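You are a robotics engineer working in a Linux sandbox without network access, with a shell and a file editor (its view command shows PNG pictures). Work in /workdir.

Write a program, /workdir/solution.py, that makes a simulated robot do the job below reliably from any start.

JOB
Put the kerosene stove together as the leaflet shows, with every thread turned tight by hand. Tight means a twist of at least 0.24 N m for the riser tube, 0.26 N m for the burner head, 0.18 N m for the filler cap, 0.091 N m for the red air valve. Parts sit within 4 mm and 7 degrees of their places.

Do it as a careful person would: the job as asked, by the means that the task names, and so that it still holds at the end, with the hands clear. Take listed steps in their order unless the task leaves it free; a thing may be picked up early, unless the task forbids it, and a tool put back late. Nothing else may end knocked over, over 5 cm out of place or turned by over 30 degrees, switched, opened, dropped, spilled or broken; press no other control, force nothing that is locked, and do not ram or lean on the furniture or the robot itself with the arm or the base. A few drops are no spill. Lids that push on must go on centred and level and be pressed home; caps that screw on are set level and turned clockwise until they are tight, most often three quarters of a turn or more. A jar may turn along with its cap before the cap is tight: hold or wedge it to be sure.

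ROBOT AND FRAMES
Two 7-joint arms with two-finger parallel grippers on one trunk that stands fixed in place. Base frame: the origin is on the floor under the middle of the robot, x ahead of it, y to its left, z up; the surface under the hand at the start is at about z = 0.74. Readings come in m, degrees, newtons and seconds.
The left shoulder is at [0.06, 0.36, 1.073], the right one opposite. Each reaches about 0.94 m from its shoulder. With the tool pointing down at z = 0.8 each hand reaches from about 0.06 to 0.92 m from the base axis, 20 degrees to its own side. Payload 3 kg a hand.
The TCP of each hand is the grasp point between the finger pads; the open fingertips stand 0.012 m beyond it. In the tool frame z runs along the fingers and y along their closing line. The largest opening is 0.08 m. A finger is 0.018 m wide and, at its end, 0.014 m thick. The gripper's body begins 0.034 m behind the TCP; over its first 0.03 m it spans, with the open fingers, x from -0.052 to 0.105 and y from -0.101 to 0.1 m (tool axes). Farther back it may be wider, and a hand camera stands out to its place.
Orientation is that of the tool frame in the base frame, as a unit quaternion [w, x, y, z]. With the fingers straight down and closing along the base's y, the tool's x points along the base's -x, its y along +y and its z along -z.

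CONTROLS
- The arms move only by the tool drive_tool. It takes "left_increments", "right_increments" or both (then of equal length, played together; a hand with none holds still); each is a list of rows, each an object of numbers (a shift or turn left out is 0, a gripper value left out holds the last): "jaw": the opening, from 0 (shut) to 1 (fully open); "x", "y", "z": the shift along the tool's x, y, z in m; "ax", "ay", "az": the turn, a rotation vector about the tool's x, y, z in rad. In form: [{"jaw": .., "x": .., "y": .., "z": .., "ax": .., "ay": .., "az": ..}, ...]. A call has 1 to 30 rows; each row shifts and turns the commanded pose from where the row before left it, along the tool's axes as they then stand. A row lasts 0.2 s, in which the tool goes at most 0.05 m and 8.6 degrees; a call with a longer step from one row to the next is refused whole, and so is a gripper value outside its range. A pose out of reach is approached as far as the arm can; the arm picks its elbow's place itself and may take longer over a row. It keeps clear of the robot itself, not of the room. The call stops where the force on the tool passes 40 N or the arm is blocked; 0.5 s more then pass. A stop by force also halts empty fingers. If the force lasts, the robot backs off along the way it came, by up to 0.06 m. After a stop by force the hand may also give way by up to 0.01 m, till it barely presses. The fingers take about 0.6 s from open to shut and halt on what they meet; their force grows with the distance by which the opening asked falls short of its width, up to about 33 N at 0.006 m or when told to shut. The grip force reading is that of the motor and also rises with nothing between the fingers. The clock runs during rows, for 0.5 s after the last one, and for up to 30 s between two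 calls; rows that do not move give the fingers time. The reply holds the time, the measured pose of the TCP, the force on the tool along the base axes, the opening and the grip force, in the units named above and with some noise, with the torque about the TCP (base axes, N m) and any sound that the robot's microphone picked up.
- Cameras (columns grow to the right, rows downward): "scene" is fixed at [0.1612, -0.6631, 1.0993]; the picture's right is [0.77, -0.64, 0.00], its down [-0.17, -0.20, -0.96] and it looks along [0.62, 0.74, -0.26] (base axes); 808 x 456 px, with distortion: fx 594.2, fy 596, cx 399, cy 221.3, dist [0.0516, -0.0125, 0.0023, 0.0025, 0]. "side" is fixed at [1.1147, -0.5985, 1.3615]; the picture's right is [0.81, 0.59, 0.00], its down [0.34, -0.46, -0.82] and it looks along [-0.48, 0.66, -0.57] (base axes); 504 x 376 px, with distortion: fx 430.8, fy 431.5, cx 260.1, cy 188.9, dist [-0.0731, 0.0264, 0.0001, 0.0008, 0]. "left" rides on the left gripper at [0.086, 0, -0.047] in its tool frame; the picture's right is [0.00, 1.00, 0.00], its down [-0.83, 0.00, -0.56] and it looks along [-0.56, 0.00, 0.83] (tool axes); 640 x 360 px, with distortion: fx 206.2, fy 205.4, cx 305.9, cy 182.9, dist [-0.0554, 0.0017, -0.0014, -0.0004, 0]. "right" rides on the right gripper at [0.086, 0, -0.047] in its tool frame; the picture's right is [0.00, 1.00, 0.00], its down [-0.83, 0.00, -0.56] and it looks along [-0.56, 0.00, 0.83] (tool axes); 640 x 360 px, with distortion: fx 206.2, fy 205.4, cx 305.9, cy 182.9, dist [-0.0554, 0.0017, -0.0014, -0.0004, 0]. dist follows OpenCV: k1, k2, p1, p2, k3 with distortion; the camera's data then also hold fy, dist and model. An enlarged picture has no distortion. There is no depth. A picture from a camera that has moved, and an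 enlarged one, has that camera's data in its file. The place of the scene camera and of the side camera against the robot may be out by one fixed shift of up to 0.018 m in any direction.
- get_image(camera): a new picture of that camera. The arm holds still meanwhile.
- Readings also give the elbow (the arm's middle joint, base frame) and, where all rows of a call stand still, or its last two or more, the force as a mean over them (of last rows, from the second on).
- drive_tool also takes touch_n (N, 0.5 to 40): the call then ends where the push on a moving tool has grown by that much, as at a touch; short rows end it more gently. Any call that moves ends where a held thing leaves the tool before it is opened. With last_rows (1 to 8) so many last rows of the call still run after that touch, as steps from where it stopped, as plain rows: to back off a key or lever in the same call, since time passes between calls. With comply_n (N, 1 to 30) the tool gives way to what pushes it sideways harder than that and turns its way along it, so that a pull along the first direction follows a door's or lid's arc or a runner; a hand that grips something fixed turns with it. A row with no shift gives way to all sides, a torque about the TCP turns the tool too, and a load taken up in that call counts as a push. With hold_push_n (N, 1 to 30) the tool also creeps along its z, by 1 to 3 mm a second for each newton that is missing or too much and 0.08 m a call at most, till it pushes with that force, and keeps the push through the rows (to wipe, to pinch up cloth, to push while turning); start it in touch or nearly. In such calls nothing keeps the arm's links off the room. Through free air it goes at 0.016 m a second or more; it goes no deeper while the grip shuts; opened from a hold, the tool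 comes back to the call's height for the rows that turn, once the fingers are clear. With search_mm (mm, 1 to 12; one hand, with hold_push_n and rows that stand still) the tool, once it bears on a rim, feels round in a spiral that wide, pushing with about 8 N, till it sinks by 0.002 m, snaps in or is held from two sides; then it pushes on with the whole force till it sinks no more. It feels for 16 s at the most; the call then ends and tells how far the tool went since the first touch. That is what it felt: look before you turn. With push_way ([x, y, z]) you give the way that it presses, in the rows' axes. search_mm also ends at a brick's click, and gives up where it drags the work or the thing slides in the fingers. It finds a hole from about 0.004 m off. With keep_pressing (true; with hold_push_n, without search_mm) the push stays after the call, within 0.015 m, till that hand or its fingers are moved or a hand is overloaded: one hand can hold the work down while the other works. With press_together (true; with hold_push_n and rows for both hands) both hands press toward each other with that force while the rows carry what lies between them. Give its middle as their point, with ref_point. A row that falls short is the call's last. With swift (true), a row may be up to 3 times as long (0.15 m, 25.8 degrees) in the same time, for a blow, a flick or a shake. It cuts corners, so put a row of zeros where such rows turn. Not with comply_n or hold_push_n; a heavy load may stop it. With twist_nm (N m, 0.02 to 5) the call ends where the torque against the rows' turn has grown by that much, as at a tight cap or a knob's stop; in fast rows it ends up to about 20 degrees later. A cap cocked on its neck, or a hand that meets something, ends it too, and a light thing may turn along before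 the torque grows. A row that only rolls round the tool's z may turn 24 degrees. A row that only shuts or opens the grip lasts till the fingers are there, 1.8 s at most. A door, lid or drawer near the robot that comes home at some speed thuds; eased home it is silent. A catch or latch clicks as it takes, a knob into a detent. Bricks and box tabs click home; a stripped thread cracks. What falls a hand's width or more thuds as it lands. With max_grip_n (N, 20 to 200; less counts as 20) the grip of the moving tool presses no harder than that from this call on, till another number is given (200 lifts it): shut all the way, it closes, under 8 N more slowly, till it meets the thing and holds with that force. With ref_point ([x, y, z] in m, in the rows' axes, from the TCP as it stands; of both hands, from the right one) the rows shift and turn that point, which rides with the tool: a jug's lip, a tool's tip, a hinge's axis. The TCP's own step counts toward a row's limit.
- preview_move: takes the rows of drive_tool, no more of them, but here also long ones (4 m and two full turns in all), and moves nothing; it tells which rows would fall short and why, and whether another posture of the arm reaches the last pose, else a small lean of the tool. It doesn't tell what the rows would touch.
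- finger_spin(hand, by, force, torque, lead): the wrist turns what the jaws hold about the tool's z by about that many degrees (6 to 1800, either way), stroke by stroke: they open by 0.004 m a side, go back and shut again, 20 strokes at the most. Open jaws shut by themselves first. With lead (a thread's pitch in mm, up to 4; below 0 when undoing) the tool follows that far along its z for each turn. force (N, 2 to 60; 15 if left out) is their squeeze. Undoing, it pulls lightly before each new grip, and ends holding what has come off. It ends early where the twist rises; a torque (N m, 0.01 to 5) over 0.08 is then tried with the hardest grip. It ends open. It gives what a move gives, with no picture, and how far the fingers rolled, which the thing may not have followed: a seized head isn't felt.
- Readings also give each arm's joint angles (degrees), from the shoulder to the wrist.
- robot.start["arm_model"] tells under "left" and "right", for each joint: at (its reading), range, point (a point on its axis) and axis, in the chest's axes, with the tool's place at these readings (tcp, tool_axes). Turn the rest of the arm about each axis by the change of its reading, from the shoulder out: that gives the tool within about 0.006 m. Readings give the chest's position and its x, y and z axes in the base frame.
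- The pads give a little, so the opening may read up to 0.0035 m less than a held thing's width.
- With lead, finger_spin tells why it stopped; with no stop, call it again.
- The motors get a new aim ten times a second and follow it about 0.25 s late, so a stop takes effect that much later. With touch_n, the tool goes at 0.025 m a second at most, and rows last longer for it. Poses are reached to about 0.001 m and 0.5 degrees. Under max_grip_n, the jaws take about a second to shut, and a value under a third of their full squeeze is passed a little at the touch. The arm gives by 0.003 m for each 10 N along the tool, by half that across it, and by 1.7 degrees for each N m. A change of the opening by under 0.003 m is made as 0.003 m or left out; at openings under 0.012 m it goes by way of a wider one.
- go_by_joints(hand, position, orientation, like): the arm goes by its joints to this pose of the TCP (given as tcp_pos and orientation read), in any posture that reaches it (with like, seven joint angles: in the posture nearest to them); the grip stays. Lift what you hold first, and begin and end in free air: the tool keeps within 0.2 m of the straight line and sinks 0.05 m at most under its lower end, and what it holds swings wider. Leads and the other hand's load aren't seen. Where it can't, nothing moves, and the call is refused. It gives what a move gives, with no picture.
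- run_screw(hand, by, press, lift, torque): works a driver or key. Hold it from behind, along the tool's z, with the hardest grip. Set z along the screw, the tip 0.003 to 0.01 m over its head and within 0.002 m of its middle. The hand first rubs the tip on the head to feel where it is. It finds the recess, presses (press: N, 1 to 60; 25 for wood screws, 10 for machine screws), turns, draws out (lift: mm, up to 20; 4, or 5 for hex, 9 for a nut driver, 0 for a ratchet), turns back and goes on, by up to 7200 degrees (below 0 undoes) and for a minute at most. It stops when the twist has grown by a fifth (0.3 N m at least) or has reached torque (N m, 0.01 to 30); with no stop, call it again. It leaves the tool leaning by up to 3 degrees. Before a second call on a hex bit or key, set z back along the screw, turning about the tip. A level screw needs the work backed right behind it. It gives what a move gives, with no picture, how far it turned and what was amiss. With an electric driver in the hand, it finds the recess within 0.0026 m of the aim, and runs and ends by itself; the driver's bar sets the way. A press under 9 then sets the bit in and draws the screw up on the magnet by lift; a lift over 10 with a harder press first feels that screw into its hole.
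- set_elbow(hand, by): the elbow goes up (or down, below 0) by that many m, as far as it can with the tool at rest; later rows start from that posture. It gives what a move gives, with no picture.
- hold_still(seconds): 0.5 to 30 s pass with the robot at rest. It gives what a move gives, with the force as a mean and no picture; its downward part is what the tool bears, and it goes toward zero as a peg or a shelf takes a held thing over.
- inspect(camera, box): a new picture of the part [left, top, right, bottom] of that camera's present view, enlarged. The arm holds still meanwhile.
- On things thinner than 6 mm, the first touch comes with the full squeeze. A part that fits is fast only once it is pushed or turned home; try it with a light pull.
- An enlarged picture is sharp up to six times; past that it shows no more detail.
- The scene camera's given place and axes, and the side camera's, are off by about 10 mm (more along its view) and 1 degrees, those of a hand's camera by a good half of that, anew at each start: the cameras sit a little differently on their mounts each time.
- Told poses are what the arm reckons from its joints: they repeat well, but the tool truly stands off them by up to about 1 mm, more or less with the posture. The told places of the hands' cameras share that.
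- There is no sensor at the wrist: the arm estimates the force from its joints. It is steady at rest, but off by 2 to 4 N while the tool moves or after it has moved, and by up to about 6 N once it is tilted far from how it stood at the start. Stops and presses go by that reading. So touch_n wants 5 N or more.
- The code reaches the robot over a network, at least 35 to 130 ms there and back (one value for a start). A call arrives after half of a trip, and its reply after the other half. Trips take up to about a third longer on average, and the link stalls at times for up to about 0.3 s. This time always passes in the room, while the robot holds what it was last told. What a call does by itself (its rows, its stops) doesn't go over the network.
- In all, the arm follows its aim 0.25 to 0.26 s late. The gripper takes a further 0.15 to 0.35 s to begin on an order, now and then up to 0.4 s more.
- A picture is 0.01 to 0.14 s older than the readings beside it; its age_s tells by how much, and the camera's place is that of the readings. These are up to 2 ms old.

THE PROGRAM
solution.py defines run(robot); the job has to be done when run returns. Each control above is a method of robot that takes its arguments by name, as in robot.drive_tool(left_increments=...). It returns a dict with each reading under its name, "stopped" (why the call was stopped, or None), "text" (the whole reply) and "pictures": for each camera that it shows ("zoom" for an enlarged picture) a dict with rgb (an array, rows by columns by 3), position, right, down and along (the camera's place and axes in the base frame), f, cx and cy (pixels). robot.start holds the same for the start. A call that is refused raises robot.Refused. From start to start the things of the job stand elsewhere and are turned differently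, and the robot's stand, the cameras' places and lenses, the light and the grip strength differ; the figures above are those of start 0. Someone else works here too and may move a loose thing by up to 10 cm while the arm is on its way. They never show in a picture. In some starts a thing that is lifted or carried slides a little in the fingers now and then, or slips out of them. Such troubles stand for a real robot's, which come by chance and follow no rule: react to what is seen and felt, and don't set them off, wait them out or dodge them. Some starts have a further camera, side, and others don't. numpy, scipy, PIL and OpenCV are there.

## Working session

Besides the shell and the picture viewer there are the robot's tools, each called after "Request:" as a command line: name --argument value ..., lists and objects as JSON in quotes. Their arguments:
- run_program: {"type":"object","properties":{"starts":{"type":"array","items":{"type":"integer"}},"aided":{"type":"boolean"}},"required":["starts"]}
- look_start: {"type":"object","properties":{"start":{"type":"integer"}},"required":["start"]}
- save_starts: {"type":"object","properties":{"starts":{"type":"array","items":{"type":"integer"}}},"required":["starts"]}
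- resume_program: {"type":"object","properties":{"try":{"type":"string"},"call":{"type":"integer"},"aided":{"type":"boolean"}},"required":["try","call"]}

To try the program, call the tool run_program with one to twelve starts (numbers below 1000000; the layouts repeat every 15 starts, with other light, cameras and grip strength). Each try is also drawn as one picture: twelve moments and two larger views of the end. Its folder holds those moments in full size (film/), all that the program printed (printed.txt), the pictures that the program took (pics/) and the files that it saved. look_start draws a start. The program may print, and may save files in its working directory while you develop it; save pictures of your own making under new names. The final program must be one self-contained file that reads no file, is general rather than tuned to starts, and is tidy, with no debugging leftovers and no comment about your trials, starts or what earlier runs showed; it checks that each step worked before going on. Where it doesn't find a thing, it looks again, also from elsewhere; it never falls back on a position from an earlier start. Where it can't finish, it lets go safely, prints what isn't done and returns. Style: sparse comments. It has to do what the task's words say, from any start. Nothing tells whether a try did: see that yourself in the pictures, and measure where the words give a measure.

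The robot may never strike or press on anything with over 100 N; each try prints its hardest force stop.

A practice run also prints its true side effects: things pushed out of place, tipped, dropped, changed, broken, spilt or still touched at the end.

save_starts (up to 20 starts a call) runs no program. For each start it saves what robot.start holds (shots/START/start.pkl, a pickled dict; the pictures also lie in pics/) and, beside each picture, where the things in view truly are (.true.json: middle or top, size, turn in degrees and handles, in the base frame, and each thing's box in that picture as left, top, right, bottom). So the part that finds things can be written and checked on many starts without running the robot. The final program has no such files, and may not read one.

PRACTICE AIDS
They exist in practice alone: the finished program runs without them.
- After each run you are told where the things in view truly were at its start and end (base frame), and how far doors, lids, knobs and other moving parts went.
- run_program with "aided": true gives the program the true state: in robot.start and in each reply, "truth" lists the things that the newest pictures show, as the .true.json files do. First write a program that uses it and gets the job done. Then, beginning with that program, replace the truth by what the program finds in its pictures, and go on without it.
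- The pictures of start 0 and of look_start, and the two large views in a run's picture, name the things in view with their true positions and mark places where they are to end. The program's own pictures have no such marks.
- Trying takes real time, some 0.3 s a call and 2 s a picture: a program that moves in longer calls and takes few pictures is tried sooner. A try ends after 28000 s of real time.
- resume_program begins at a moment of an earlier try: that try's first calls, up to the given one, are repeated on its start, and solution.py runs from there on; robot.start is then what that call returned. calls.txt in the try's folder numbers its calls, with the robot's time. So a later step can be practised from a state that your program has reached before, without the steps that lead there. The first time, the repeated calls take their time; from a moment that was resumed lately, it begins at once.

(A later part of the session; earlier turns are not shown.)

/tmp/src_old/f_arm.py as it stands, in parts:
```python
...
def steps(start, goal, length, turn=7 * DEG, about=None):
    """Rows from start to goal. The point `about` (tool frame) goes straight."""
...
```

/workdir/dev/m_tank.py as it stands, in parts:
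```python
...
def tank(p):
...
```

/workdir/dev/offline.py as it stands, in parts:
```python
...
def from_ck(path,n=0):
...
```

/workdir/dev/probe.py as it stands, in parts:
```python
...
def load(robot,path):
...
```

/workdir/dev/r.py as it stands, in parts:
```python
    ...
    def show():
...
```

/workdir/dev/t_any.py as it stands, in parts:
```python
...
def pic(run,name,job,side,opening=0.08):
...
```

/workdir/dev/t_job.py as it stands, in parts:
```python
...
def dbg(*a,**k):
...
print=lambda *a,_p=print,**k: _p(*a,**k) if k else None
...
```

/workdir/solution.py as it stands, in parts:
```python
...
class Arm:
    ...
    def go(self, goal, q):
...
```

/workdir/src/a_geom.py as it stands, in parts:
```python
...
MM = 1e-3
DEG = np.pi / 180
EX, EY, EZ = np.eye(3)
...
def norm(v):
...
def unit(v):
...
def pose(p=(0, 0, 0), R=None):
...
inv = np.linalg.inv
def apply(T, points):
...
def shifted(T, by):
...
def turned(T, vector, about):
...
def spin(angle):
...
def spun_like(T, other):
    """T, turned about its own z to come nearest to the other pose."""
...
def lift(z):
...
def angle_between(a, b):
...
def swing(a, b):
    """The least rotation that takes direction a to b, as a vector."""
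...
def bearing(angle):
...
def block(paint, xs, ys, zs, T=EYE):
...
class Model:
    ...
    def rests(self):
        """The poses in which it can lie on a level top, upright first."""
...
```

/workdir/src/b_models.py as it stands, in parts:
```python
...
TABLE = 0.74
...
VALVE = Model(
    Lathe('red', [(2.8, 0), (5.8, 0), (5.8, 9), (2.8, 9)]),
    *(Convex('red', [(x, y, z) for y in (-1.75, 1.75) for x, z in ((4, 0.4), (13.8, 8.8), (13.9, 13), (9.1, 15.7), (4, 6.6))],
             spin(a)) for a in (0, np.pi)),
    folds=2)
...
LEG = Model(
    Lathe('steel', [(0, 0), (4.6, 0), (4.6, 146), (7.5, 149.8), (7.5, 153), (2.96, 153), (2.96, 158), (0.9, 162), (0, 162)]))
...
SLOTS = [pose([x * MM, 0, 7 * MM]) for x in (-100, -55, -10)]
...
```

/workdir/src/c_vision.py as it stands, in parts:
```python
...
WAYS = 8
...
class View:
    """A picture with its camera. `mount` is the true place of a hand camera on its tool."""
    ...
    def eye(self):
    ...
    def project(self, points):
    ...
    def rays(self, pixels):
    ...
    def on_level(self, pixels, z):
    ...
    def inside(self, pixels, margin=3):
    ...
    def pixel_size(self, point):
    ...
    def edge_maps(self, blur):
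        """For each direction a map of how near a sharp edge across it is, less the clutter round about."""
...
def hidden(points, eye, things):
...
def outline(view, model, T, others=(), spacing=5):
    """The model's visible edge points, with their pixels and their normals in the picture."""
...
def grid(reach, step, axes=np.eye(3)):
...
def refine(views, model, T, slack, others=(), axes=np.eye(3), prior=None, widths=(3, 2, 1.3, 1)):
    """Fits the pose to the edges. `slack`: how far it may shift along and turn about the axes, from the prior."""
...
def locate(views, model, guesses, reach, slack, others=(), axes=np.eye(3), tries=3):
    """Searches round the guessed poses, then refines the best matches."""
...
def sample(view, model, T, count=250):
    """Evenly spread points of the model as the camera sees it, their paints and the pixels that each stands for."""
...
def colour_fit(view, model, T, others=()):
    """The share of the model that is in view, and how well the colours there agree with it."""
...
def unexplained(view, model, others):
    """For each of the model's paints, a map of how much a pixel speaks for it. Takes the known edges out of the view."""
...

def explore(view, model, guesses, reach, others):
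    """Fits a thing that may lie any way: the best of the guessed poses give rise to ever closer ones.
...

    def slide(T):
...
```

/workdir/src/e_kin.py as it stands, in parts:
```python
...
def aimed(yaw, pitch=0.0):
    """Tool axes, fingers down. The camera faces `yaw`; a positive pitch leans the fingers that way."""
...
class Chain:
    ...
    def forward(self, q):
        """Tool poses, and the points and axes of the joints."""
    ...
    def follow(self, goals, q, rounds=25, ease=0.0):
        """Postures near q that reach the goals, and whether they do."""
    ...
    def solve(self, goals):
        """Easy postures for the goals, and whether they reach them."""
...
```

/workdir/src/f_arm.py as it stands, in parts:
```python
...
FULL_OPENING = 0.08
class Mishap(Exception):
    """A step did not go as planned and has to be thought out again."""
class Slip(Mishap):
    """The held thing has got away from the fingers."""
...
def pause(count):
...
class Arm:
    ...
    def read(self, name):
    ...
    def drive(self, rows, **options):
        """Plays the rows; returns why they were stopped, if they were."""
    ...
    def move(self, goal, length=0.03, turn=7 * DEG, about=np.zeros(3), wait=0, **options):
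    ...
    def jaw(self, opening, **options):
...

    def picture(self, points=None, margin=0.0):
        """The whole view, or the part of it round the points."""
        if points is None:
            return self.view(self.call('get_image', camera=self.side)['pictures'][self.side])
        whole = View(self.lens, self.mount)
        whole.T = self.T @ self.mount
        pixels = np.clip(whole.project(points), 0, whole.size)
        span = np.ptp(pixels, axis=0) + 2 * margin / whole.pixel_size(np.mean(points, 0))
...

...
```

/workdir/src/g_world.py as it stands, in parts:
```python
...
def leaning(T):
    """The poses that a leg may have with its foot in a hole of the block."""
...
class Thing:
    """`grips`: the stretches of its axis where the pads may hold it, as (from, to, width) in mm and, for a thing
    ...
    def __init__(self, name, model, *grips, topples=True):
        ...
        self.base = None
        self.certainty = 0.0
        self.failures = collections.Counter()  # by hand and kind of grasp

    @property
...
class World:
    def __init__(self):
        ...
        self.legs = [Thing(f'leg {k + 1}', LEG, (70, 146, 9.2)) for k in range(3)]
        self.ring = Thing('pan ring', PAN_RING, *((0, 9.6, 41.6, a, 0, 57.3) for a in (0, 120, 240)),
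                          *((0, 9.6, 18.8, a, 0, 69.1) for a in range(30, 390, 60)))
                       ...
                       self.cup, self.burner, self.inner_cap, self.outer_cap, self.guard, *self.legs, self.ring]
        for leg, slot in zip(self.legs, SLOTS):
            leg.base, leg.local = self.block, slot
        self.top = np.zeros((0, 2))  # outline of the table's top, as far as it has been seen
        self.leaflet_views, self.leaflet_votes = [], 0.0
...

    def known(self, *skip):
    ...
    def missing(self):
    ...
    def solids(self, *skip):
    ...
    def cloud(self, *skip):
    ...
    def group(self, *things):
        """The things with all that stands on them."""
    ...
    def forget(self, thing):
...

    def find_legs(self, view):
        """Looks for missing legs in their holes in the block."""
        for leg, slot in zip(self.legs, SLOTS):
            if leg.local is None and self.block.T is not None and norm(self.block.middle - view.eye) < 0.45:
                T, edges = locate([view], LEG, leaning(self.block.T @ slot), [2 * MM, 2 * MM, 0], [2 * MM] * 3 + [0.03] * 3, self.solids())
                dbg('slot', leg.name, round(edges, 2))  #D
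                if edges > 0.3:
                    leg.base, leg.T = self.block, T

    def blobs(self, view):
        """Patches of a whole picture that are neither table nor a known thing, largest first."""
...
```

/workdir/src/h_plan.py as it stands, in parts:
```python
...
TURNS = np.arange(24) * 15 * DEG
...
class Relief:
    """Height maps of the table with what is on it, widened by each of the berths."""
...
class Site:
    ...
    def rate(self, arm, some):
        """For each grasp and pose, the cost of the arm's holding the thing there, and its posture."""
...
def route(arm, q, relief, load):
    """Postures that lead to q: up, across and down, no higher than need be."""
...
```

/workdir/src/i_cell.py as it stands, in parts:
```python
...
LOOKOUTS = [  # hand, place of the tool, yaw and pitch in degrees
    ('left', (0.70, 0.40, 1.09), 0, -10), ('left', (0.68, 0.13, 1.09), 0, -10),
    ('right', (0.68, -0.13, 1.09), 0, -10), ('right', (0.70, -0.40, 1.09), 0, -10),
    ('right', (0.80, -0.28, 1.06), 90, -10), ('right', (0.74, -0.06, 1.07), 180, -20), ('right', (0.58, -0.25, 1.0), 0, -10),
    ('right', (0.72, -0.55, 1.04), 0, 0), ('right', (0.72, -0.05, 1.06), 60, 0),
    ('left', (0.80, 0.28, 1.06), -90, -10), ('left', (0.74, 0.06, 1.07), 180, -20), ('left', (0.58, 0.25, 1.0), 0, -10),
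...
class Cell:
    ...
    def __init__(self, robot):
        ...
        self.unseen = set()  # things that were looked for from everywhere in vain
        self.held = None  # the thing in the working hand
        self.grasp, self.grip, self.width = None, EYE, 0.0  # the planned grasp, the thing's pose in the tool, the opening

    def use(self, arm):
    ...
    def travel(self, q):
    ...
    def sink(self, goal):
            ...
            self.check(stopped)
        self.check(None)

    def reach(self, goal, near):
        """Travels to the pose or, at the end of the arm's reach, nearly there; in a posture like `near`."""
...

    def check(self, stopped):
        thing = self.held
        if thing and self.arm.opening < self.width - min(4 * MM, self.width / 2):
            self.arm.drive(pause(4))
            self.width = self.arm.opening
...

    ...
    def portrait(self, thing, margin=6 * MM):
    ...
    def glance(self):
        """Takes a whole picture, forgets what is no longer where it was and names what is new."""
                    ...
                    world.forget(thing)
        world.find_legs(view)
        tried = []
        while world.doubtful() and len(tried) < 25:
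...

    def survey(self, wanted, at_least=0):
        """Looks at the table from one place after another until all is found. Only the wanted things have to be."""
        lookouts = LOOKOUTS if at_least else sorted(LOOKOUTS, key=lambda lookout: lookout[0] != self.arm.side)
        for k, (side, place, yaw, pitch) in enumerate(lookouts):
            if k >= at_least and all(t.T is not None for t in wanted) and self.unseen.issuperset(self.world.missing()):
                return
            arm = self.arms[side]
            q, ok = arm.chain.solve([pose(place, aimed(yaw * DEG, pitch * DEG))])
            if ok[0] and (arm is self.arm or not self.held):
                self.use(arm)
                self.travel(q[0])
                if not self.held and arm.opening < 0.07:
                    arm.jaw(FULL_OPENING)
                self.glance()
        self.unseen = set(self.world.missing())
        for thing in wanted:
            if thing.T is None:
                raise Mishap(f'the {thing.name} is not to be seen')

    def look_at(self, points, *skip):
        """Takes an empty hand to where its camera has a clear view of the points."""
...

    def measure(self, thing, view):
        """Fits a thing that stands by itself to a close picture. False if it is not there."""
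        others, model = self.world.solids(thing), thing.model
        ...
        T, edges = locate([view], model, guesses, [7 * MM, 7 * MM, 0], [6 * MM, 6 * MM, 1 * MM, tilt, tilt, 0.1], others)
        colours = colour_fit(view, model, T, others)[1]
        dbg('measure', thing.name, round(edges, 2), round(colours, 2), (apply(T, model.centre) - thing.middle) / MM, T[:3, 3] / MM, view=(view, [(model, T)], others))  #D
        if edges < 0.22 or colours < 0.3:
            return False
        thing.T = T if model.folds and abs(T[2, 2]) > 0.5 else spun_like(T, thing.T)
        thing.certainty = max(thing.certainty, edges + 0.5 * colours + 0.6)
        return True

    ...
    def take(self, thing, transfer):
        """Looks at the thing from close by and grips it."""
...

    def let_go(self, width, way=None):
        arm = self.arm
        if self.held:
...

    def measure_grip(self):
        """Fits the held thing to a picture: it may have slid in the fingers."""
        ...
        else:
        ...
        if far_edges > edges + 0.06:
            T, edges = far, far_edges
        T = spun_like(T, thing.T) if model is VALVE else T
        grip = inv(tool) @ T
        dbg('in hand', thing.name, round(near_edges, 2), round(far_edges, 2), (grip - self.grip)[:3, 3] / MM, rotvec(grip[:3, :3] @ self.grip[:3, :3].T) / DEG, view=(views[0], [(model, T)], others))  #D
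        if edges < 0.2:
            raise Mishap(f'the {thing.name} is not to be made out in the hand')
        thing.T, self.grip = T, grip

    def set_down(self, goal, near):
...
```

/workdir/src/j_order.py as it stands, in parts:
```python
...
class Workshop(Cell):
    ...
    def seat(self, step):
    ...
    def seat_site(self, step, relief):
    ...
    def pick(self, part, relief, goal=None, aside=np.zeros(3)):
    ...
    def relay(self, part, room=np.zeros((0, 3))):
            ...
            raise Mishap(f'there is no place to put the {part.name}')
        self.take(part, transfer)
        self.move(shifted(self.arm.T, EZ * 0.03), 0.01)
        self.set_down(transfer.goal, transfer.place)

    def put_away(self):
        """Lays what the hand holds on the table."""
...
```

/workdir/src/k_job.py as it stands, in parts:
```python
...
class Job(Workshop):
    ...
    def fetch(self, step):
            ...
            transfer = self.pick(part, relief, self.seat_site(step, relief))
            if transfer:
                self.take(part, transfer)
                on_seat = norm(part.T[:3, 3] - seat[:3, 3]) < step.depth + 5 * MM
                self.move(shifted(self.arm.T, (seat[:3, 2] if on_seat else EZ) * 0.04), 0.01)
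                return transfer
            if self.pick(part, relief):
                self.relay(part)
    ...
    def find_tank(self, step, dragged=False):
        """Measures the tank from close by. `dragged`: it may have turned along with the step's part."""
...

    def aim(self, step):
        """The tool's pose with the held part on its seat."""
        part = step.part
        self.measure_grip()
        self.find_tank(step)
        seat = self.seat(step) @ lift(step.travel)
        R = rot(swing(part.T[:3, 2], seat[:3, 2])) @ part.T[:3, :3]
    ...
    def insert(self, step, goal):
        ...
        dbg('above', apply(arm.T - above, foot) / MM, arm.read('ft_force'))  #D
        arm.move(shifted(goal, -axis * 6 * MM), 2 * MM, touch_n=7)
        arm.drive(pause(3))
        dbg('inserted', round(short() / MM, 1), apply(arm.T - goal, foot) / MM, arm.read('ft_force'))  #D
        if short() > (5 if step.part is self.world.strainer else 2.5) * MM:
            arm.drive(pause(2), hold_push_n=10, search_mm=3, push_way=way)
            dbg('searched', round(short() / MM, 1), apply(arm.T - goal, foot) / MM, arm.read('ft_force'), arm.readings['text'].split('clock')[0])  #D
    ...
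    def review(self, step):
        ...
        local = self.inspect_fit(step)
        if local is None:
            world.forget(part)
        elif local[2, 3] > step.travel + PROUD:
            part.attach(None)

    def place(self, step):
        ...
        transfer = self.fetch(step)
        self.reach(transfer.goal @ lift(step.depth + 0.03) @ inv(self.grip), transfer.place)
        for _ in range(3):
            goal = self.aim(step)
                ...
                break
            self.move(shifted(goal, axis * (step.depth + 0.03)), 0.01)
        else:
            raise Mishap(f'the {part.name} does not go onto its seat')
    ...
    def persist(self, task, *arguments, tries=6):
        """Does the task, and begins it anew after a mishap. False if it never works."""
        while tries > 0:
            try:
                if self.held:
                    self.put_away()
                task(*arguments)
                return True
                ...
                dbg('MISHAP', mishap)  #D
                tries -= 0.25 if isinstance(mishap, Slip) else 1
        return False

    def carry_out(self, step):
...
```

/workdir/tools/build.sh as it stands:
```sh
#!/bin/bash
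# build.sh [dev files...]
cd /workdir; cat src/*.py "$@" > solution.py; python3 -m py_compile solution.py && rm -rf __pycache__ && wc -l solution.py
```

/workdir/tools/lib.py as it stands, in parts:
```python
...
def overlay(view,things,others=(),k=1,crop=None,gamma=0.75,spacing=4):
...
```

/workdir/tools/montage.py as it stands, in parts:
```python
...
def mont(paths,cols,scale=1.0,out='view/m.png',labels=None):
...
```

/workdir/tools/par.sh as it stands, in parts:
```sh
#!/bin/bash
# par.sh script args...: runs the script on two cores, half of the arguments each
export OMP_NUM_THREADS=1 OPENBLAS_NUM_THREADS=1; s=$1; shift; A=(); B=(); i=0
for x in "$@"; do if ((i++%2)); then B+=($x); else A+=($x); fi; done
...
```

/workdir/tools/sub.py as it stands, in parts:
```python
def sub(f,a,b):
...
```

```bash
cd /workdir && python3 - <<'E'
s=open('src/c_vision.py').read()
s=s[:s.index('def explore(')]+'''def explore(view, model, guesses, reach, others, afloat=lambda T: 0.0):
    """Fits a thing that may lie any way: the best of the guessed poses give rise to ever closer ones.
    `reach`: how many pixels it may be from them; `afloat`: how far a pose is from resting on something."""
    colours, rng = unexplained(view, model, others), np.random.default_rng(len(guesses))
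    layer, (width, height) = {paint: WAYS + k for k, paint in enumerate(colours)}, view.size

    def slide(T, offsets=np.zeros((1, 2), int), hiders=()):
        (_, pixels, normals), (points, paints, area) = outline(view, model, T, hiders), sample(view, model, T, 90)
        seen = view.inside(view.project(points)) & ~hidden(points, view.eye, hiders)
        if len(pixels) < 10 or seen.sum() < 5:
            return -1.0, T
        apart = np.unique(pixels // 5, axis=0, return_index=True)[1]
        some, scores, scale = apart[::len(apart) // 130 + 1], 0, view.pixel_size(apply(T, model.centre)) / model.radius
        for layers, at, weight in ((ways(normals[some]), pixels[some], np.sqrt(5 * len(apart) * scale)),
                                   ([layer[p] for p in paints[seen]], view.project(points[seen]),
                                    0.8 * np.sqrt(area * seen.sum()) * scale)):
            cells = np.ravel_multi_index((layers, *np.int32(at + view.size).T[::-1]), maps.shape)
            scores = scores + weight * maps.ravel()[cells + (offsets @ [1, 3 * width])[:, None]].mean(1)
        centre = view.project(apply(T, model.centre))
        return scores.max(), turned(T, swing(*view.rays([centre, centre + offsets[scores.argmax()]])), view.eye)

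    def merit(T):
        return slide(T, hiders=[*others, *view.blinds])[0] - 8 * max(afloat(T) - 0.08 * spread, 0)

    for spread in np.array([12, 7, 4, 2]) * DEG:
        blur = float(np.clip(model.radius * spread / view.pixel_size(apply(guesses[0], model.centre)) / 4, 1.5, 5))
        maps = np.pad(np.float32([*view.edge_maps(blur), *colours.values()]), [(0, 0), (height, height), (width, width)])
        offsets = np.int32(grid([*reach, 0], 1.5 * blur)[:, :2])
        slid = sorted((slide(T, offsets) for T in guesses), key=lambda found: -found[0])
        best = []
        for T in sorted((T for _, T in slid[:30 + len(slid) // 6]), key=merit, reverse=True):
            if len(best) < 8 and all(norm(apply(T - B, [model.low, model.high] * EZ)).max() > spread * model.radius for B in best):
                best.append(T)
        guesses, reach = list(best), [5 * blur] * 2
        for T in best * 18:
            centre = apply(T, model.centre)
            T = turned(T @ spin(rng.uniform(0, 2 * np.pi) * (rng.random() < 0.3)), rng.normal(0, spread / 2, 3), centre)
            guesses.append(shifted(T, (centre - view.eye) * rng.normal(0, spread / 4)))
    slack = [0.1 * model.radius + 3 * MM] * 3 + [0.1] * 3
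    return max((refine([view], model, T, slack, others, widths=(4, 3, 2, 1.3, 1)) for T in best), key=lambda f: merit(f[0]) + f[1] / 2)


def tumbled(view, model, top, count=800):
    """Poses of all kinds in the middle of the picture: on the table, or on something no higher than `top`."""
    rng, out = np.random.default_rng(count), []
    for R in Rotation.from_quat(rng.normal(size=(count, 4))).as_matrix():
        z = max(TABLE, TABLE + (top - TABLE) * rng.uniform(-0.6, 1)) - ((model.corners - model.centre) @ R[2]).min()
        out.append(pose(view.on_level([view.size / 2], min(z, view.eye[2] - 0.08))[0] - R @ model.centre, R))
    return out
'''
open('src/c_vision.py','w').write(s)
exec(open('tools/sub.py').read())
sub('g_world.py','''        self.certainty = 0.0
''','''        self.certainty = 0.0
        self.dropped = False  # it may lean or lie on something
''')
sub('g_world.py','''    def find_legs(self, view):
        """Looks for missing legs in their holes in the block."""
        for leg, slot in zip(self.legs, SLOTS):
            if leg.local is None and self.block.T is not None and norm(self.block.middle - view.eye) < 0.45:
                T, edges = locate([view], LEG, leaning(self.block.T @ slot), [2 * MM, 2 * MM, 0], [2 * MM] * 3 + [0.03] * 3, self.solids())
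                dbg('slot', leg.name, round(edges, 2))  #D
                if edges > 0.3:
                    leg.base, leg.T = self.block, T

''','''    def explore(self, view, thing, guesses, reach):
        """The pose in which the thing, resting on the table or on others, best fits the picture; and how well."""
        model, others, tree = thing.model, self.solids(thing), cKDTree(self.cloud(thing))

        def afloat(T):
            points = apply(T, model.cloud[::len(model.cloud) // 150 + 1])
            height = points[:, 2].min() - TABLE
            return min(height, tree.query(points)[0].min() - 4 * MM) if height > 0 else -height

        T, edges = explore(view, model, guesses, reach, others, afloat)
        share, colours = colour_fit(view, model, T, others)
        twin = any(t.model is model and norm(t.middle - apply(T, model.centre)) < 0.02 for t in self.known(thing))
        dbg('explore', thing.name, round(edges, 2), np.round([share, colours], 2), round(afloat(T) / MM), twin, apply(T, model.centre) / MM, T[:3, 2], TRUTH(thing), view=(view, [(model, T)], others))  #D
        return T, edges * (share > 0.45 and colours > 0.4 and afloat(T) < 0.012 and not twin)

''')
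sub('g_world.py','''        self.ring = Thing(''','''        for leg, slot in zip(self.legs, SLOTS):
            leg.rests = leg.rests[1:]
        self.ring = Thing(''')
sub('g_world.py','''        for leg, slot in zip(self.legs, SLOTS):
            leg.rests = leg.rests[1:]
''','')
sub('g_world.py','''            leg.base, leg.local = self.block, slot
''','''            leg.base, leg.local, leg.rests = self.block, slot, leg.rests[1:]  # it doesn't stand by itself
''')
sub('i_cell.py','''        world.find_legs(view)
''','''        self.find_legs()
''')
sub('i_cell.py','''    def survey(self, wanted, at_least=0):
        """Looks at the table from one place after another until all is found. Only the wanted things have to be."""
        lookouts = LOOKOUTS if at_least else sorted(LOOKOUTS, key=lambda lookout: lookout[0] != self.arm.side)
        for k, (side, place, yaw, pitch) in enumerate(lookouts):
            if k >= at_least and all(t.T is not None for t in wanted) and self.unseen.issuperset(self.world.missing()):
                return
            arm = self.arms[side]
            q, ok = arm.chain.solve([pose(place, aimed(yaw * DEG, pitch * DEG))])
            if ok[0] and (arm is self.arm or not self.held):
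                self.use(arm)
                self.travel(q[0])
                if not self.held and arm.opening < 0.07:
                    arm.jaw(FULL_OPENING)
                self.glance()
        self.unseen = set(self.world.missing())
        for thing in wanted:
            if thing.T is None:
                raise Mishap(f'the {thing.name} is not to be seen')
''','''    def find_legs(self):
        """Looks for missing legs in their holes in the block."""
        world = self.world
        for leg, slot in zip(world.legs, SLOTS):
            if leg.local is None and world.block.T is not None and self.arm.sees(world.block.middle):
                leg.base, leg.local = world.block, slot
                if not self.measure(leg, self.portrait(leg, 0.02), 0.35):
                    world.forget(leg)

    def tour(self, lookouts):
        """Takes a hand to one lookout after another, as long as it is asked to."""
        for side, place, yaw, pitch in lookouts:
            arm = self.arms[side]
            q, ok = arm.chain.solve([pose(place, aimed(yaw * DEG, pitch * DEG))])
            if ok[0] and (arm is self.arm or not self.held):
                self.use(arm)
                self.travel(q[0])
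                if not self.held and arm.opening < 0.07:
                    arm.jaw(FULL_OPENING)
                yield self.glance()

    def nearest_lookouts(self):
        return sorted(LOOKOUTS, key=lambda lookout: lookout[0] != self.arm.side)

    def survey(self, wanted, at_least=0):
        """Looks at the table from one place after another until all is found. Only the wanted things have to be."""
        found = lambda: all(t.T is not None for t in wanted) and self.unseen.issuperset(self.world.missing())
        if not at_least and found():
            return
        for k, _ in enumerate(self.tour(LOOKOUTS if at_least else self.nearest_lookouts()), 1):
            if k >= at_least and found():
                return
        for thing in self.world.missing():
            if thing not in (*self.unseen, *self.world.things[:3]) and not self.held:
                self.hunt(thing)
        self.unseen = set(self.world.missing())
        for thing in wanted:
            if thing.T is None:
                raise Mishap(f'the {thing.name} is not to be seen')

    def hunt(self, part):
        """Looks for a part that may lean or lie on something: by the stove, by the block and at what is unexplained."""
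        world, part.dropped = self.world, True
        for whole in self.tour(self.nearest_lookouts()):
            places = [np.concatenate([apply(t.T, t.model.corners) for t in world.group(big)])
                      for big in (world.tank, world.block) if big.T is not None]
            places += [b for b in world.blobs(whole) if any(norm(b.mean(0) - a.chain.shoulder) < 1 for a in self.arms.values())][:3]
            for points in places:
                if part.T is None and self.arm.sees(points.mean(0)):
                    view = self.picture(points, 0.01 + 0.6 * part.model.radius)
                    T, edges = world.explore(view, part, tumbled(view, part.model, points[:, 2].max()), view.size / 2)
                    if edges > 0.33:
                        part.T = T
                        with contextlib.suppress(Mishap):
                            self.look_at(apply(T, part.model.corners), part)
                        if not self.measure(part, self.portrait(part, 0.015), 0.33):
                            world.forget(part)
                        break
            if part.T is not None:
                return
''')
sub('i_cell.py','''    def measure(self, thing, view):
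''','''    def measure(self, thing, view, least=0.22):
''')
sub('i_cell.py','''        colours = colour_fit(view, model, T, others)[1]
        dbg('measure\'''','''        if thing.dropped and not thing.base:
            askew = self.world.explore(view, thing, [thing.T], [0.012 / view.pixel_size(thing.middle)] * 2)
            T, edges = askew if askew[1] > edges + 0.05 else (T, edges)
        colours = colour_fit(view, model, T, others)[1]
        dbg('measure\'''')
sub('i_cell.py','''        if edges < 0.22 or colours < 0.3:
            return False
        thing.T = T if model.folds and abs(T[2, 2]) > 0.5 else spun_like(T, thing.T)
''','''        if edges < least or colours < 0.3:
            return False
        thing.T = spun_like(T, thing.T) if not model.folds or model is VALVE and abs(T[2, 2]) < 0.5 else T
''')
sub('i_cell.py','''            self.held = None
            self.world.forget(thing)
''','''            self.held, thing.dropped = None, True
            self.world.forget(thing)
''')
sub('i_cell.py','''        if thing and self.arm.opening < self.width - min(4 * MM, self.width / 2):
''','''        if self.loosened():
''')
sub('i_cell.py','''    def check(self, stopped):
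''','''    def loosened(self):
        return self.held and self.arm.opening < self.width - min(4 * MM, self.width / 2)

    def check(self, stopped):
''')
sub('f_arm.py','''        whole = View(self.lens, self.mount)
        whole.T = self.T @ self.mount
        pixels =''','''        whole = self.camera()
        pixels =''')
sub('f_arm.py','''    def picture(self, points=None, margin=0.0):
''','''    def camera(self):
        whole = View(self.lens, self.mount)
        whole.T = self.T @ self.mount
        return whole

    def sees(self, point):
        whole = self.camera()
        return norm(point - whole.eye) < 0.48 and whole.inside(whole.project(point), 35)

    def picture(self, points=None, margin=0.0):
''')
# in hand
sub('i_cell.py','''            T, edges = far, far_edges
''','''            T, edges = far, far_edges
        if edges < 0.3:
            view = self.picture([pads], norm(apply(thing.T, model.corners) - pads).max())
            swung = [turned(thing.T, tool[:3, 1] * a, pads) for a in np.arange(-120, 121, 3) * DEG]
            far, far_edges = explore(view, model, swung, [0.012 / view.pixel_size(pads)] * 2, others)
            dbg('swung?', round(edges, 2), round(far_edges, 2), view=(view, [(model, far)], others))  #D
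            T, edges = (far, far_edges) if far_edges > max(edges + 0.1, 0.35) else (T, edges)
''')
sub('i_cell.py','''    def let_go(self, width, way=None):
''','''    def withdraw(self, way):
        """Draws the held thing away from where it stood; lets go of it if it is caught there."""
        arm = self.arm
        self.move(shifted(arm.T, unit(way) * 2 * MM))
        stopped = arm.move(shifted(arm.T, way), 5 * MM, touch_n=11)
        self.check(None)
        if stopped and 'force' in stopped:
            thing = self.held
            arm.move(shifted(arm.T, -way), 2 * MM, touch_n=11)
            self.let_go(self.grasp.width)
            self.world.forget(thing)
            raise Mishap(f'the {thing.name} is caught')

    def pick_up(self, thing, transfer):
        """Takes a part and lifts it the freest way."""
        self.take(thing, transfer)
        ways = [EZ] + [unit(EZ + bearing(a) * out) for out in (0.5, 1) for a in TURNS[::3]] * thing.dropped
        tree, points = cKDTree(self.world.cloud(thing)), apply(thing.T, thing.model.cloud)
        room = lambda way: sum(min(tree.query(points + way * d)[0].min(), 8 * MM) for d in (0.01, 0.02, 0.03, 0.04))
        self.withdraw(0.04 * max(ways, key=room))

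    def let_go(self, width, way=None):
''')
sub('j_order.py','''        self.take(part, transfer)
        self.move(shifted(self.arm.T, EZ * 0.03), 0.01)
''','''        self.pick_up(part, transfer)
''')
sub('k_job.py','''            if transfer:
                self.take(part, transfer)
                on_seat = norm(part.T[:3, 3] - seat[:3, 3]) < step.depth + 5 * MM
                self.move(shifted(self.arm.T, (seat[:3, 2] if on_seat else EZ) * 0.04), 0.01)
                return transfer
''','''            if transfer and norm(part.T[:3, 3] - seat[:3, 3]) < step.depth + 5 * MM and part.T[:3, 2] @ seat[:3, 2] > 0.95:
                self.take(part, transfer)
                self.withdraw(seat[:3, 2] * 0.04)
                return transfer
            if transfer:
                self.pick_up(part, transfer)
                return transfer
''')
sub('k_job.py','''        part = step.part
        self.measure_grip()
        self.find_tank(step)
''','''        part, grip = step.part, self.grip
        self.measure_grip()
        if norm(apply(self.grip - grip, part.model.centre)) > 6 * MM or angle_between(self.grip[:3, 2], grip[:3, 2]) > 8 * DEG:
            site = self.seat_site(step, Relief(self.world.cloud(part)))
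            costs, q = site.rate(self.arm, [self.grasp._replace(G=inv(self.grip))])
            if np.isinf(costs.min()):
                raise Slip(f'the {part.name} has slid too far in the fingers')
            self.hover(step, site.poses[costs.argmin()], q[0, costs.argmin()])
            self.measure_grip()
        self.find_tank(step)
''')
sub('k_job.py','''    def aim(self, step):
''','''    def hover(self, step, goal, near):
        self.reach(goal @ lift(step.depth + 0.03) @ inv(self.grip), near)

    def aim(self, step):
''')
sub('k_job.py','''        arm.move(shifted(goal, -axis * 6 * MM), 2 * MM, touch_n=7)
        arm.drive(pause(3))
''','''        if step.part is self.world.valve:  # a push would tip it out of the grip on its wings
            arm.move(shifted(goal, axis * MM), 0.5 * MM, touch_n=5, wait=2)
            dbg('inserted', round(short() / MM, 1), apply(arm.T - goal, foot) / MM, arm.read('ft_force'))  #D
            return self.loosened() or short() < 3.2 * MM
        arm.move(shifted(goal, -axis * 6 * MM), 1.2 * MM, touch_n=7)
        arm.drive(pause(3))
''')
sub('k_job.py','''        if short() > (5 if step.part is self.world.strainer else 2.5) * MM:
''','''        if short() > (5 if step.part is self.world.strainer else 2.5) * MM and not self.loosened():
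''')
sub('k_job.py','''        self.check(None)
        return -3.5 * MM < short() < half
''','''        return self.loosened() or -3.5 * MM < short() < half
''')
sub('k_job.py','''        self.reach(transfer.goal @ lift(step.depth + 0.03) @ inv(self.grip), transfer.place)
''','''        self.hover(step, transfer.goal, transfer.place)
''')
sub('k_job.py','''            self.move(shifted(goal, axis * (step.depth + 0.03)), 0.01)
''','''            self.withdraw(axis * (step.depth + 0.03 - (self.arm.T - goal)[:3, 3] @ axis))
''')
sub('k_job.py','''        if local is None:
            world.forget(part)
''','''        if local is None:
            part.dropped = True
            world.forget(part)
''')
sub('k_job.py','''        while tries > 0:
            try:
                if self.held:
                    self.put_away()
''','''        bumped = False
        while tries > 0:
            try:
                if bumped:
                    self.survey([], 4)
                if self.held:
                    self.put_away()
''')
sub('k_job.py','''                tries -= 0.25 if isinstance(mishap, Slip) else 1
''','''                tries -= 0.25 if isinstance(mishap, Slip) else 1
                bumped = isinstance(mishap, Bump)
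''')
E
cat >> dev/rec.py <<'E'
TRUE={}; TN={'tank':'stove tank','strainer':'fuel strainer','plunger':'pump plunger','spirit cup':'copper spirit cup','air valve':'red air valve'}
_call2=Arm.call
def _truth(self,control,**k):
    r=_call2(self,control,**k); seen={}
    for t in r.get('truth') or []: seen.setdefault(t['name'],[]).append((*np.round(np.array(t['centre'])*1000).astype(int).tolist(),t['tilt']))
    TRUE.update(seen); return r
Arm.call=_truth
TRUTH=lambda t: TRUE.get('stove leg' if t.name.startswith('leg') else TN.get(t.name,t.name))
E
echo "TRUTH=lambda t: None" >> tools/lib.py
cat dev/t_job.py
```

```text
exec(open('/workdir/dev/offline.py').read())
LOG=[]
def dbg(*a,**k):
    if a[0] in('make way','shift','MISHAP'): LOG.append(' '.join(str(x.round().astype(int).tolist() if isinstance(x,np.ndarray) else x) for x in a).replace("'",''))
print=lambda *a,_p=print,**k: _p(*a,**k) if k else None
def goto(self,q):
    arm=self.arm; load=apply(self.grip,self.held.model.cloud) if self.held else np.zeros((1,3))
    route(arm,q,Relief(self.world.cloud(self.held)),load); put(arm,q)
def put(arm,q):
    T=arm.chain.forward(q[None])[0][0]; r=arm.readings
    r[f'{arm.side}_joint angles']=q/DEG; r[f'{arm.side}_tcp_pos']=T[:3,3]; r[f'{arm.side}_orientation']=np.roll(Rotation.from_matrix(T[:3,:3]).as_quat(),1)
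def amove(arm,goal,*a,**k):
    q,ok=arm.chain.follow(goal[None],arm.q[None]); put(arm,q[0])
Arm.move=amove; Arm.calibrate=lambda a:True
def jaw(arm,o): arm.readings[f'{arm.side}_opening']=o
Arm.jaw=jaw
def take(self,thing,tr):
    self.use(tr.arm); thing.T=tr.source; g=tr.source@tr.grasp.G
    self.reach(shifted(g,backing(g)*STAND_OFF),tr.pick); put(tr.arm,tr.pick); tr.arm.jaw(tr.grasp.width)
    thing.attach(None); self.held,self.grasp,self.width,self.grip=thing,tr.grasp,tr.grasp.width,inv(tr.grasp.G); self.last=tr
def release(self,T):
    self.arm.move(T@inv(self.grip)); self.held.T=T; self.held=None; self.arm.jaw(ajar(self.width)); self.arm.move(shifted(self.arm.T,backing(self.arm.T)*STAND_OFF))
def set_down(self,goal,near):
    t=self.held; self.reach(shifted(goal@inv(self.grip),EZ*.03),near); release(self,goal)
    rest=min(t.rests,key=lambda T:abs(np.arccos(T[2,2])-np.arccos(np.clip(t.T[2,2],-1,1))))
    up=unit(t.T[2,:3]*[1,1,0] if abs(rest[2,2])<.99 else EX)*norm(rest[2,:2])+EZ*rest[2,2]
    T=turned(t.T,swing(t.T[:3,:3]@up,EZ),t.T[:3,3]); t.T=pose([*T[:2,3],TABLE+rest[2,3]],T[:3,:3])
    LOG.append(f'relay {t.name} {self.arm.side[0]}{self.last.cost:.1f} to {goal[:2,3].round(2)} tilt {np.arccos(np.clip(goal[2,2],-1,1))/DEG:.0f}')
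def drag(self,thing,tr): self.take(thing,tr); release(self,tr.goal)
def place(self,step):
    tr=self.fetch(step); self.reach(tr.goal@lift(step.depth+.03)@inv(self.grip),tr.place); release(self,tr.goal@lift(-step.travel)); step.part.attach(self.world.tank)
    if tr.cost>1.5 or step.part.name=="air valve": LOG.append(f'({step.part.name} {tr.cost:.1f}/{tr.grasp.pitch/DEG:.0f})')
def tighten(self,step):
    p,s=self.plan_strokes(step); self.use(p.arm); self.reach(shifted(p.source@p.grasp.G,EZ*.045),p.pick)
    if s<3: LOG.append(f'({step.part.name} stroke {s/DEG:.0f})')
Cell.travel=goto; Cell.take=take; Cell.set_down=set_down; Cell.drag=drag; Job.place=place; Job.tighten=tighten; Cell.survey=lambda *a:None; Workshop.study_tank=lambda s:None; Job.check_fit=lambda *a:None; World.forget=lambda *a:None
_p=Job.persist; Job.persist=lambda s,*a,tries=0:_p(s,*a,tries=2)
if __name__=='__main__':
  for n in map(int,sys.argv[1:]):
    job=make_job(n%15,n//15); t0=time.time(); LOG.clear()
    if n%15==6: job.world.tank.T=turned(job.world.tank.T,-EY*5*DEG,np.array([.551,0,.754]))
    job.work()
    print(n,'OK' if len(job.finished)==len(job.steps) else 'FAILED',round(time.time()-t0),'; '.join(LOG),flush=True)
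```

```bash
cd /workdir && python3 - <<'E'
exec(open('tools/sub.py').read())
sub('i_cell.py','''        self.use(arm)
        thing.T = transfer.source
''','''        self.use(arm)
        self.unseen.discard(thing)
        thing.T = transfer.source
''')
E
cat > dev/chaos.py <<'E'

# dev: drops parts on the way to their seats
CH=dict(rng=None,done=set(),p=0.4)
_hover=Job.hover
def _chaos(self,step,goal,near):
    if CH['rng'] is None: CH['rng']=np.random.default_rng(int(abs(self.world.tank.T[0,3])*1e7))
    rng,part=CH['rng'],step.part
    if part not in CH['done']:
        CH['done'].add(part)
        if rng.random()<(0.7 if part.name in('pan ring','riser tube') else 0.25 if 'leg' in part.name else CH['p']):
            arm=self.arm; q=arm.chain.follow((goal@lift(step.depth+0.03)@inv(self.grip))[None],near[None])[0][0]
            stops=[arm.q]+route(arm,q,Relief(self.world.cloud(part)),apply(self.grip,part.model.cloud))
            Q=np.concatenate([np.linspace(a,b,30) for a,b in zip(stops,stops[1:])]); P=arm.chain.forward(Q)[0]
            s=np.r_[0,np.cumsum(norm(np.diff(P[:,:3,3],axis=0)))]; k=np.searchsorted(s,s[-1]*rng.uniform(0.35,1))
            for j in [*range(29,k,30),k]:
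                if j==k or np.abs(Q[j]-arm.q).max()>0.01:
                    n=int(np.abs(Q[j]-arm.q).max()/(40*DEG))+1
                    for p in np.linspace(arm.q,Q[j],n+1)[1:]: self.check(arm.go(arm.chain.forward(p[None])[0][0],p))
            dbg('CHAOS',part.name,apply(arm.T@self.grip,part.model.centre)/MM,'tank',self.world.tank.T[:2,3]/MM)
            arm.jaw(min(arm.opening+0.015,0.08)); arm.drive(pause(3)); arm.jaw(0); self.check(None)
    return _hover(self,step,goal,near)
Job.hover=_chaos
def _work(self):
    for arm in self.arms.values(): self.persist(arm.calibrate,tries=3)
    self.persist(self.survey,self.world.things,4,tries=2); self.persist(self.prepare)
    for step in self.steps.values():
        self.persist(self.return_block,tries=1)
        if not self.persist(self.carry_out,step,tries=3):
            dbg('GAVE UP',step.part.name,TRUTH(step.part))
            if step.part.name in('riser tube','burner head'): break
            if step.part.name=='filler cap': self.world.forget(self.world.valve); self.unseen.add(self.world.valve)
    self.persist(self.return_block,tries=3); self.persist(self.park,tries=3)
Job.work=_work
E
sed -i 's/^Cell.travel=goto;/Cell.withdraw=lambda s,w: s.arm.move(shifted(s.arm.T,w)); Cell.travel=goto;/' dev/t_job.py
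cat > dev/t_ring.py <<'E'
exec(open('/workdir/dev/t_any.py').read().split("if __name__")[0])
run='/workdir/runs/029_start66'; cks=sorted(glob.glob(run+'/ck/*.pkl'),key=lambda p:int(p.split('/')[-1][:-4]))
job=from_ck([c for c in cks if int(c.split('/')[-1][:-4])<983][-1]); w=job.world
rel=Relief(w.cloud(w.ring)); show=lambda t: t and (t.arm.side,round(t.cost,2),t.grasp.G[:3,3]/MM,t.grasp.width,t.grasp.pitch/DEG)
print('flat',show(job.pick(w.ring,rel,job.seat_site(job.steps[w.ring],rel))))
w.tank.T=pickle.load(open(run+'/v/124.pkl','rb'))['others'][2][1]; w.ring.T=pickle.load(open('/tmp/ring66.pkl','rb')); rel=Relief(w.cloud(w.ring))
print('leaning',show(job.pick(w.ring,rel)),show(job.pick(w.ring,rel,job.seat_site(job.steps[w.ring],rel))))
E
python3 dev/t_ring.py; OMP_NUM_THREADS=1 python3 - <<'E'
exec(open('/workdir/dev/t_any.py').read().split("if __name__")[0])
run='/workdir/runs/029_start71'; cks=sorted(glob.glob(run+'/ck/*.pkl'),key=lambda p:int(p.split('/')[-1][:-4]))
job=from_ck([c for c in cks if int(c.split('/')[-1][:-4])<931][-1]); w=job.world; w.forget(w.legs[0]); ims=[]
import builtins; dbg=lambda *a,**k: print(*a)
for name in ('1003_right','1008_right'):
    v=pic(run,name,job,'right'); t=time.time()
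    T,e=w.explore(v,w.legs[0],tumbled(v,LEG,0.93),v.size/2); print(e,time.time()-t); ims.append(overlay(v,[(LEG,T)],k=2))
mont(ims,1,0.8,'/workdir/view/m.png')
E
```

```text
flat ('left', np.float64(1.59), array([ 49.62, -28.65,  14.8 ]), 0.041600000000000005, np.float64(0.0))
leaning ('left', np.float64(2.46), array([ 35.03, -59.56,  10.25]), 0.0188, np.float64(-10.0)) ('left', np.float64(2.46), array([ 35.03, -59.56,  10.25]), 0.0188, np.float64(-10.0))
explore leg 1 0.24 [1.   0.98] 1 False [ 554.83 -335.69  754.94] [-0.02 -1.   -0.09] None
0.2405660957007294 6.928471326828003
explore leg 1 0.37 [1.   0.99] 15 False [1087.5  -185.4   934.31] [0.78 0.26 0.56] None
0.0 6.797007322311401
```

```bash
cd /workdir && TMO=420 tools/par.sh dev/t_job.py 2 3 6 14 | cut -c1-420; tools/build.sh dev/rec.py dev/probe.py dev/chaos.py
```

```text
2 OK 30 relay air valve l4.3 to [0.77 0.28] tilt 90; (air valve 1.8/-90); relay riser tube l3.7 to [0.63 0.26] tilt 10; (pan ring 1.6/0)
6 OK 25 shift tank [617, 32] [692, 32] 0 []; relay inner flame cap l2.7 to [0.78 0.42] tilt 0; (air valve 2.1/-80); (riser tube 1.9/60); (pan ring 1.6/0)
3 OK 34 shift tank [814, 177] [784, 177] -35 []; (air valve 6.3/90); (plunger 1.8/-30); relay riser tube r3.2 to [ 0.62 -0.2 ] tilt 90; make way burner head [block]; shift block [820, -195] [700, -300] 15 []; (burner head 1.8/-40); shift block [700, -300] [820, -195] -15 []; (pan ring 1.6/0)
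14 OK 14 (air valve 2.7/-80); relay riser tube r3.4 to [ 0.72 -0.35] tilt 90; (burner head 1.7/-40); (pan ring 1.6/0)
2460 solution.py
```

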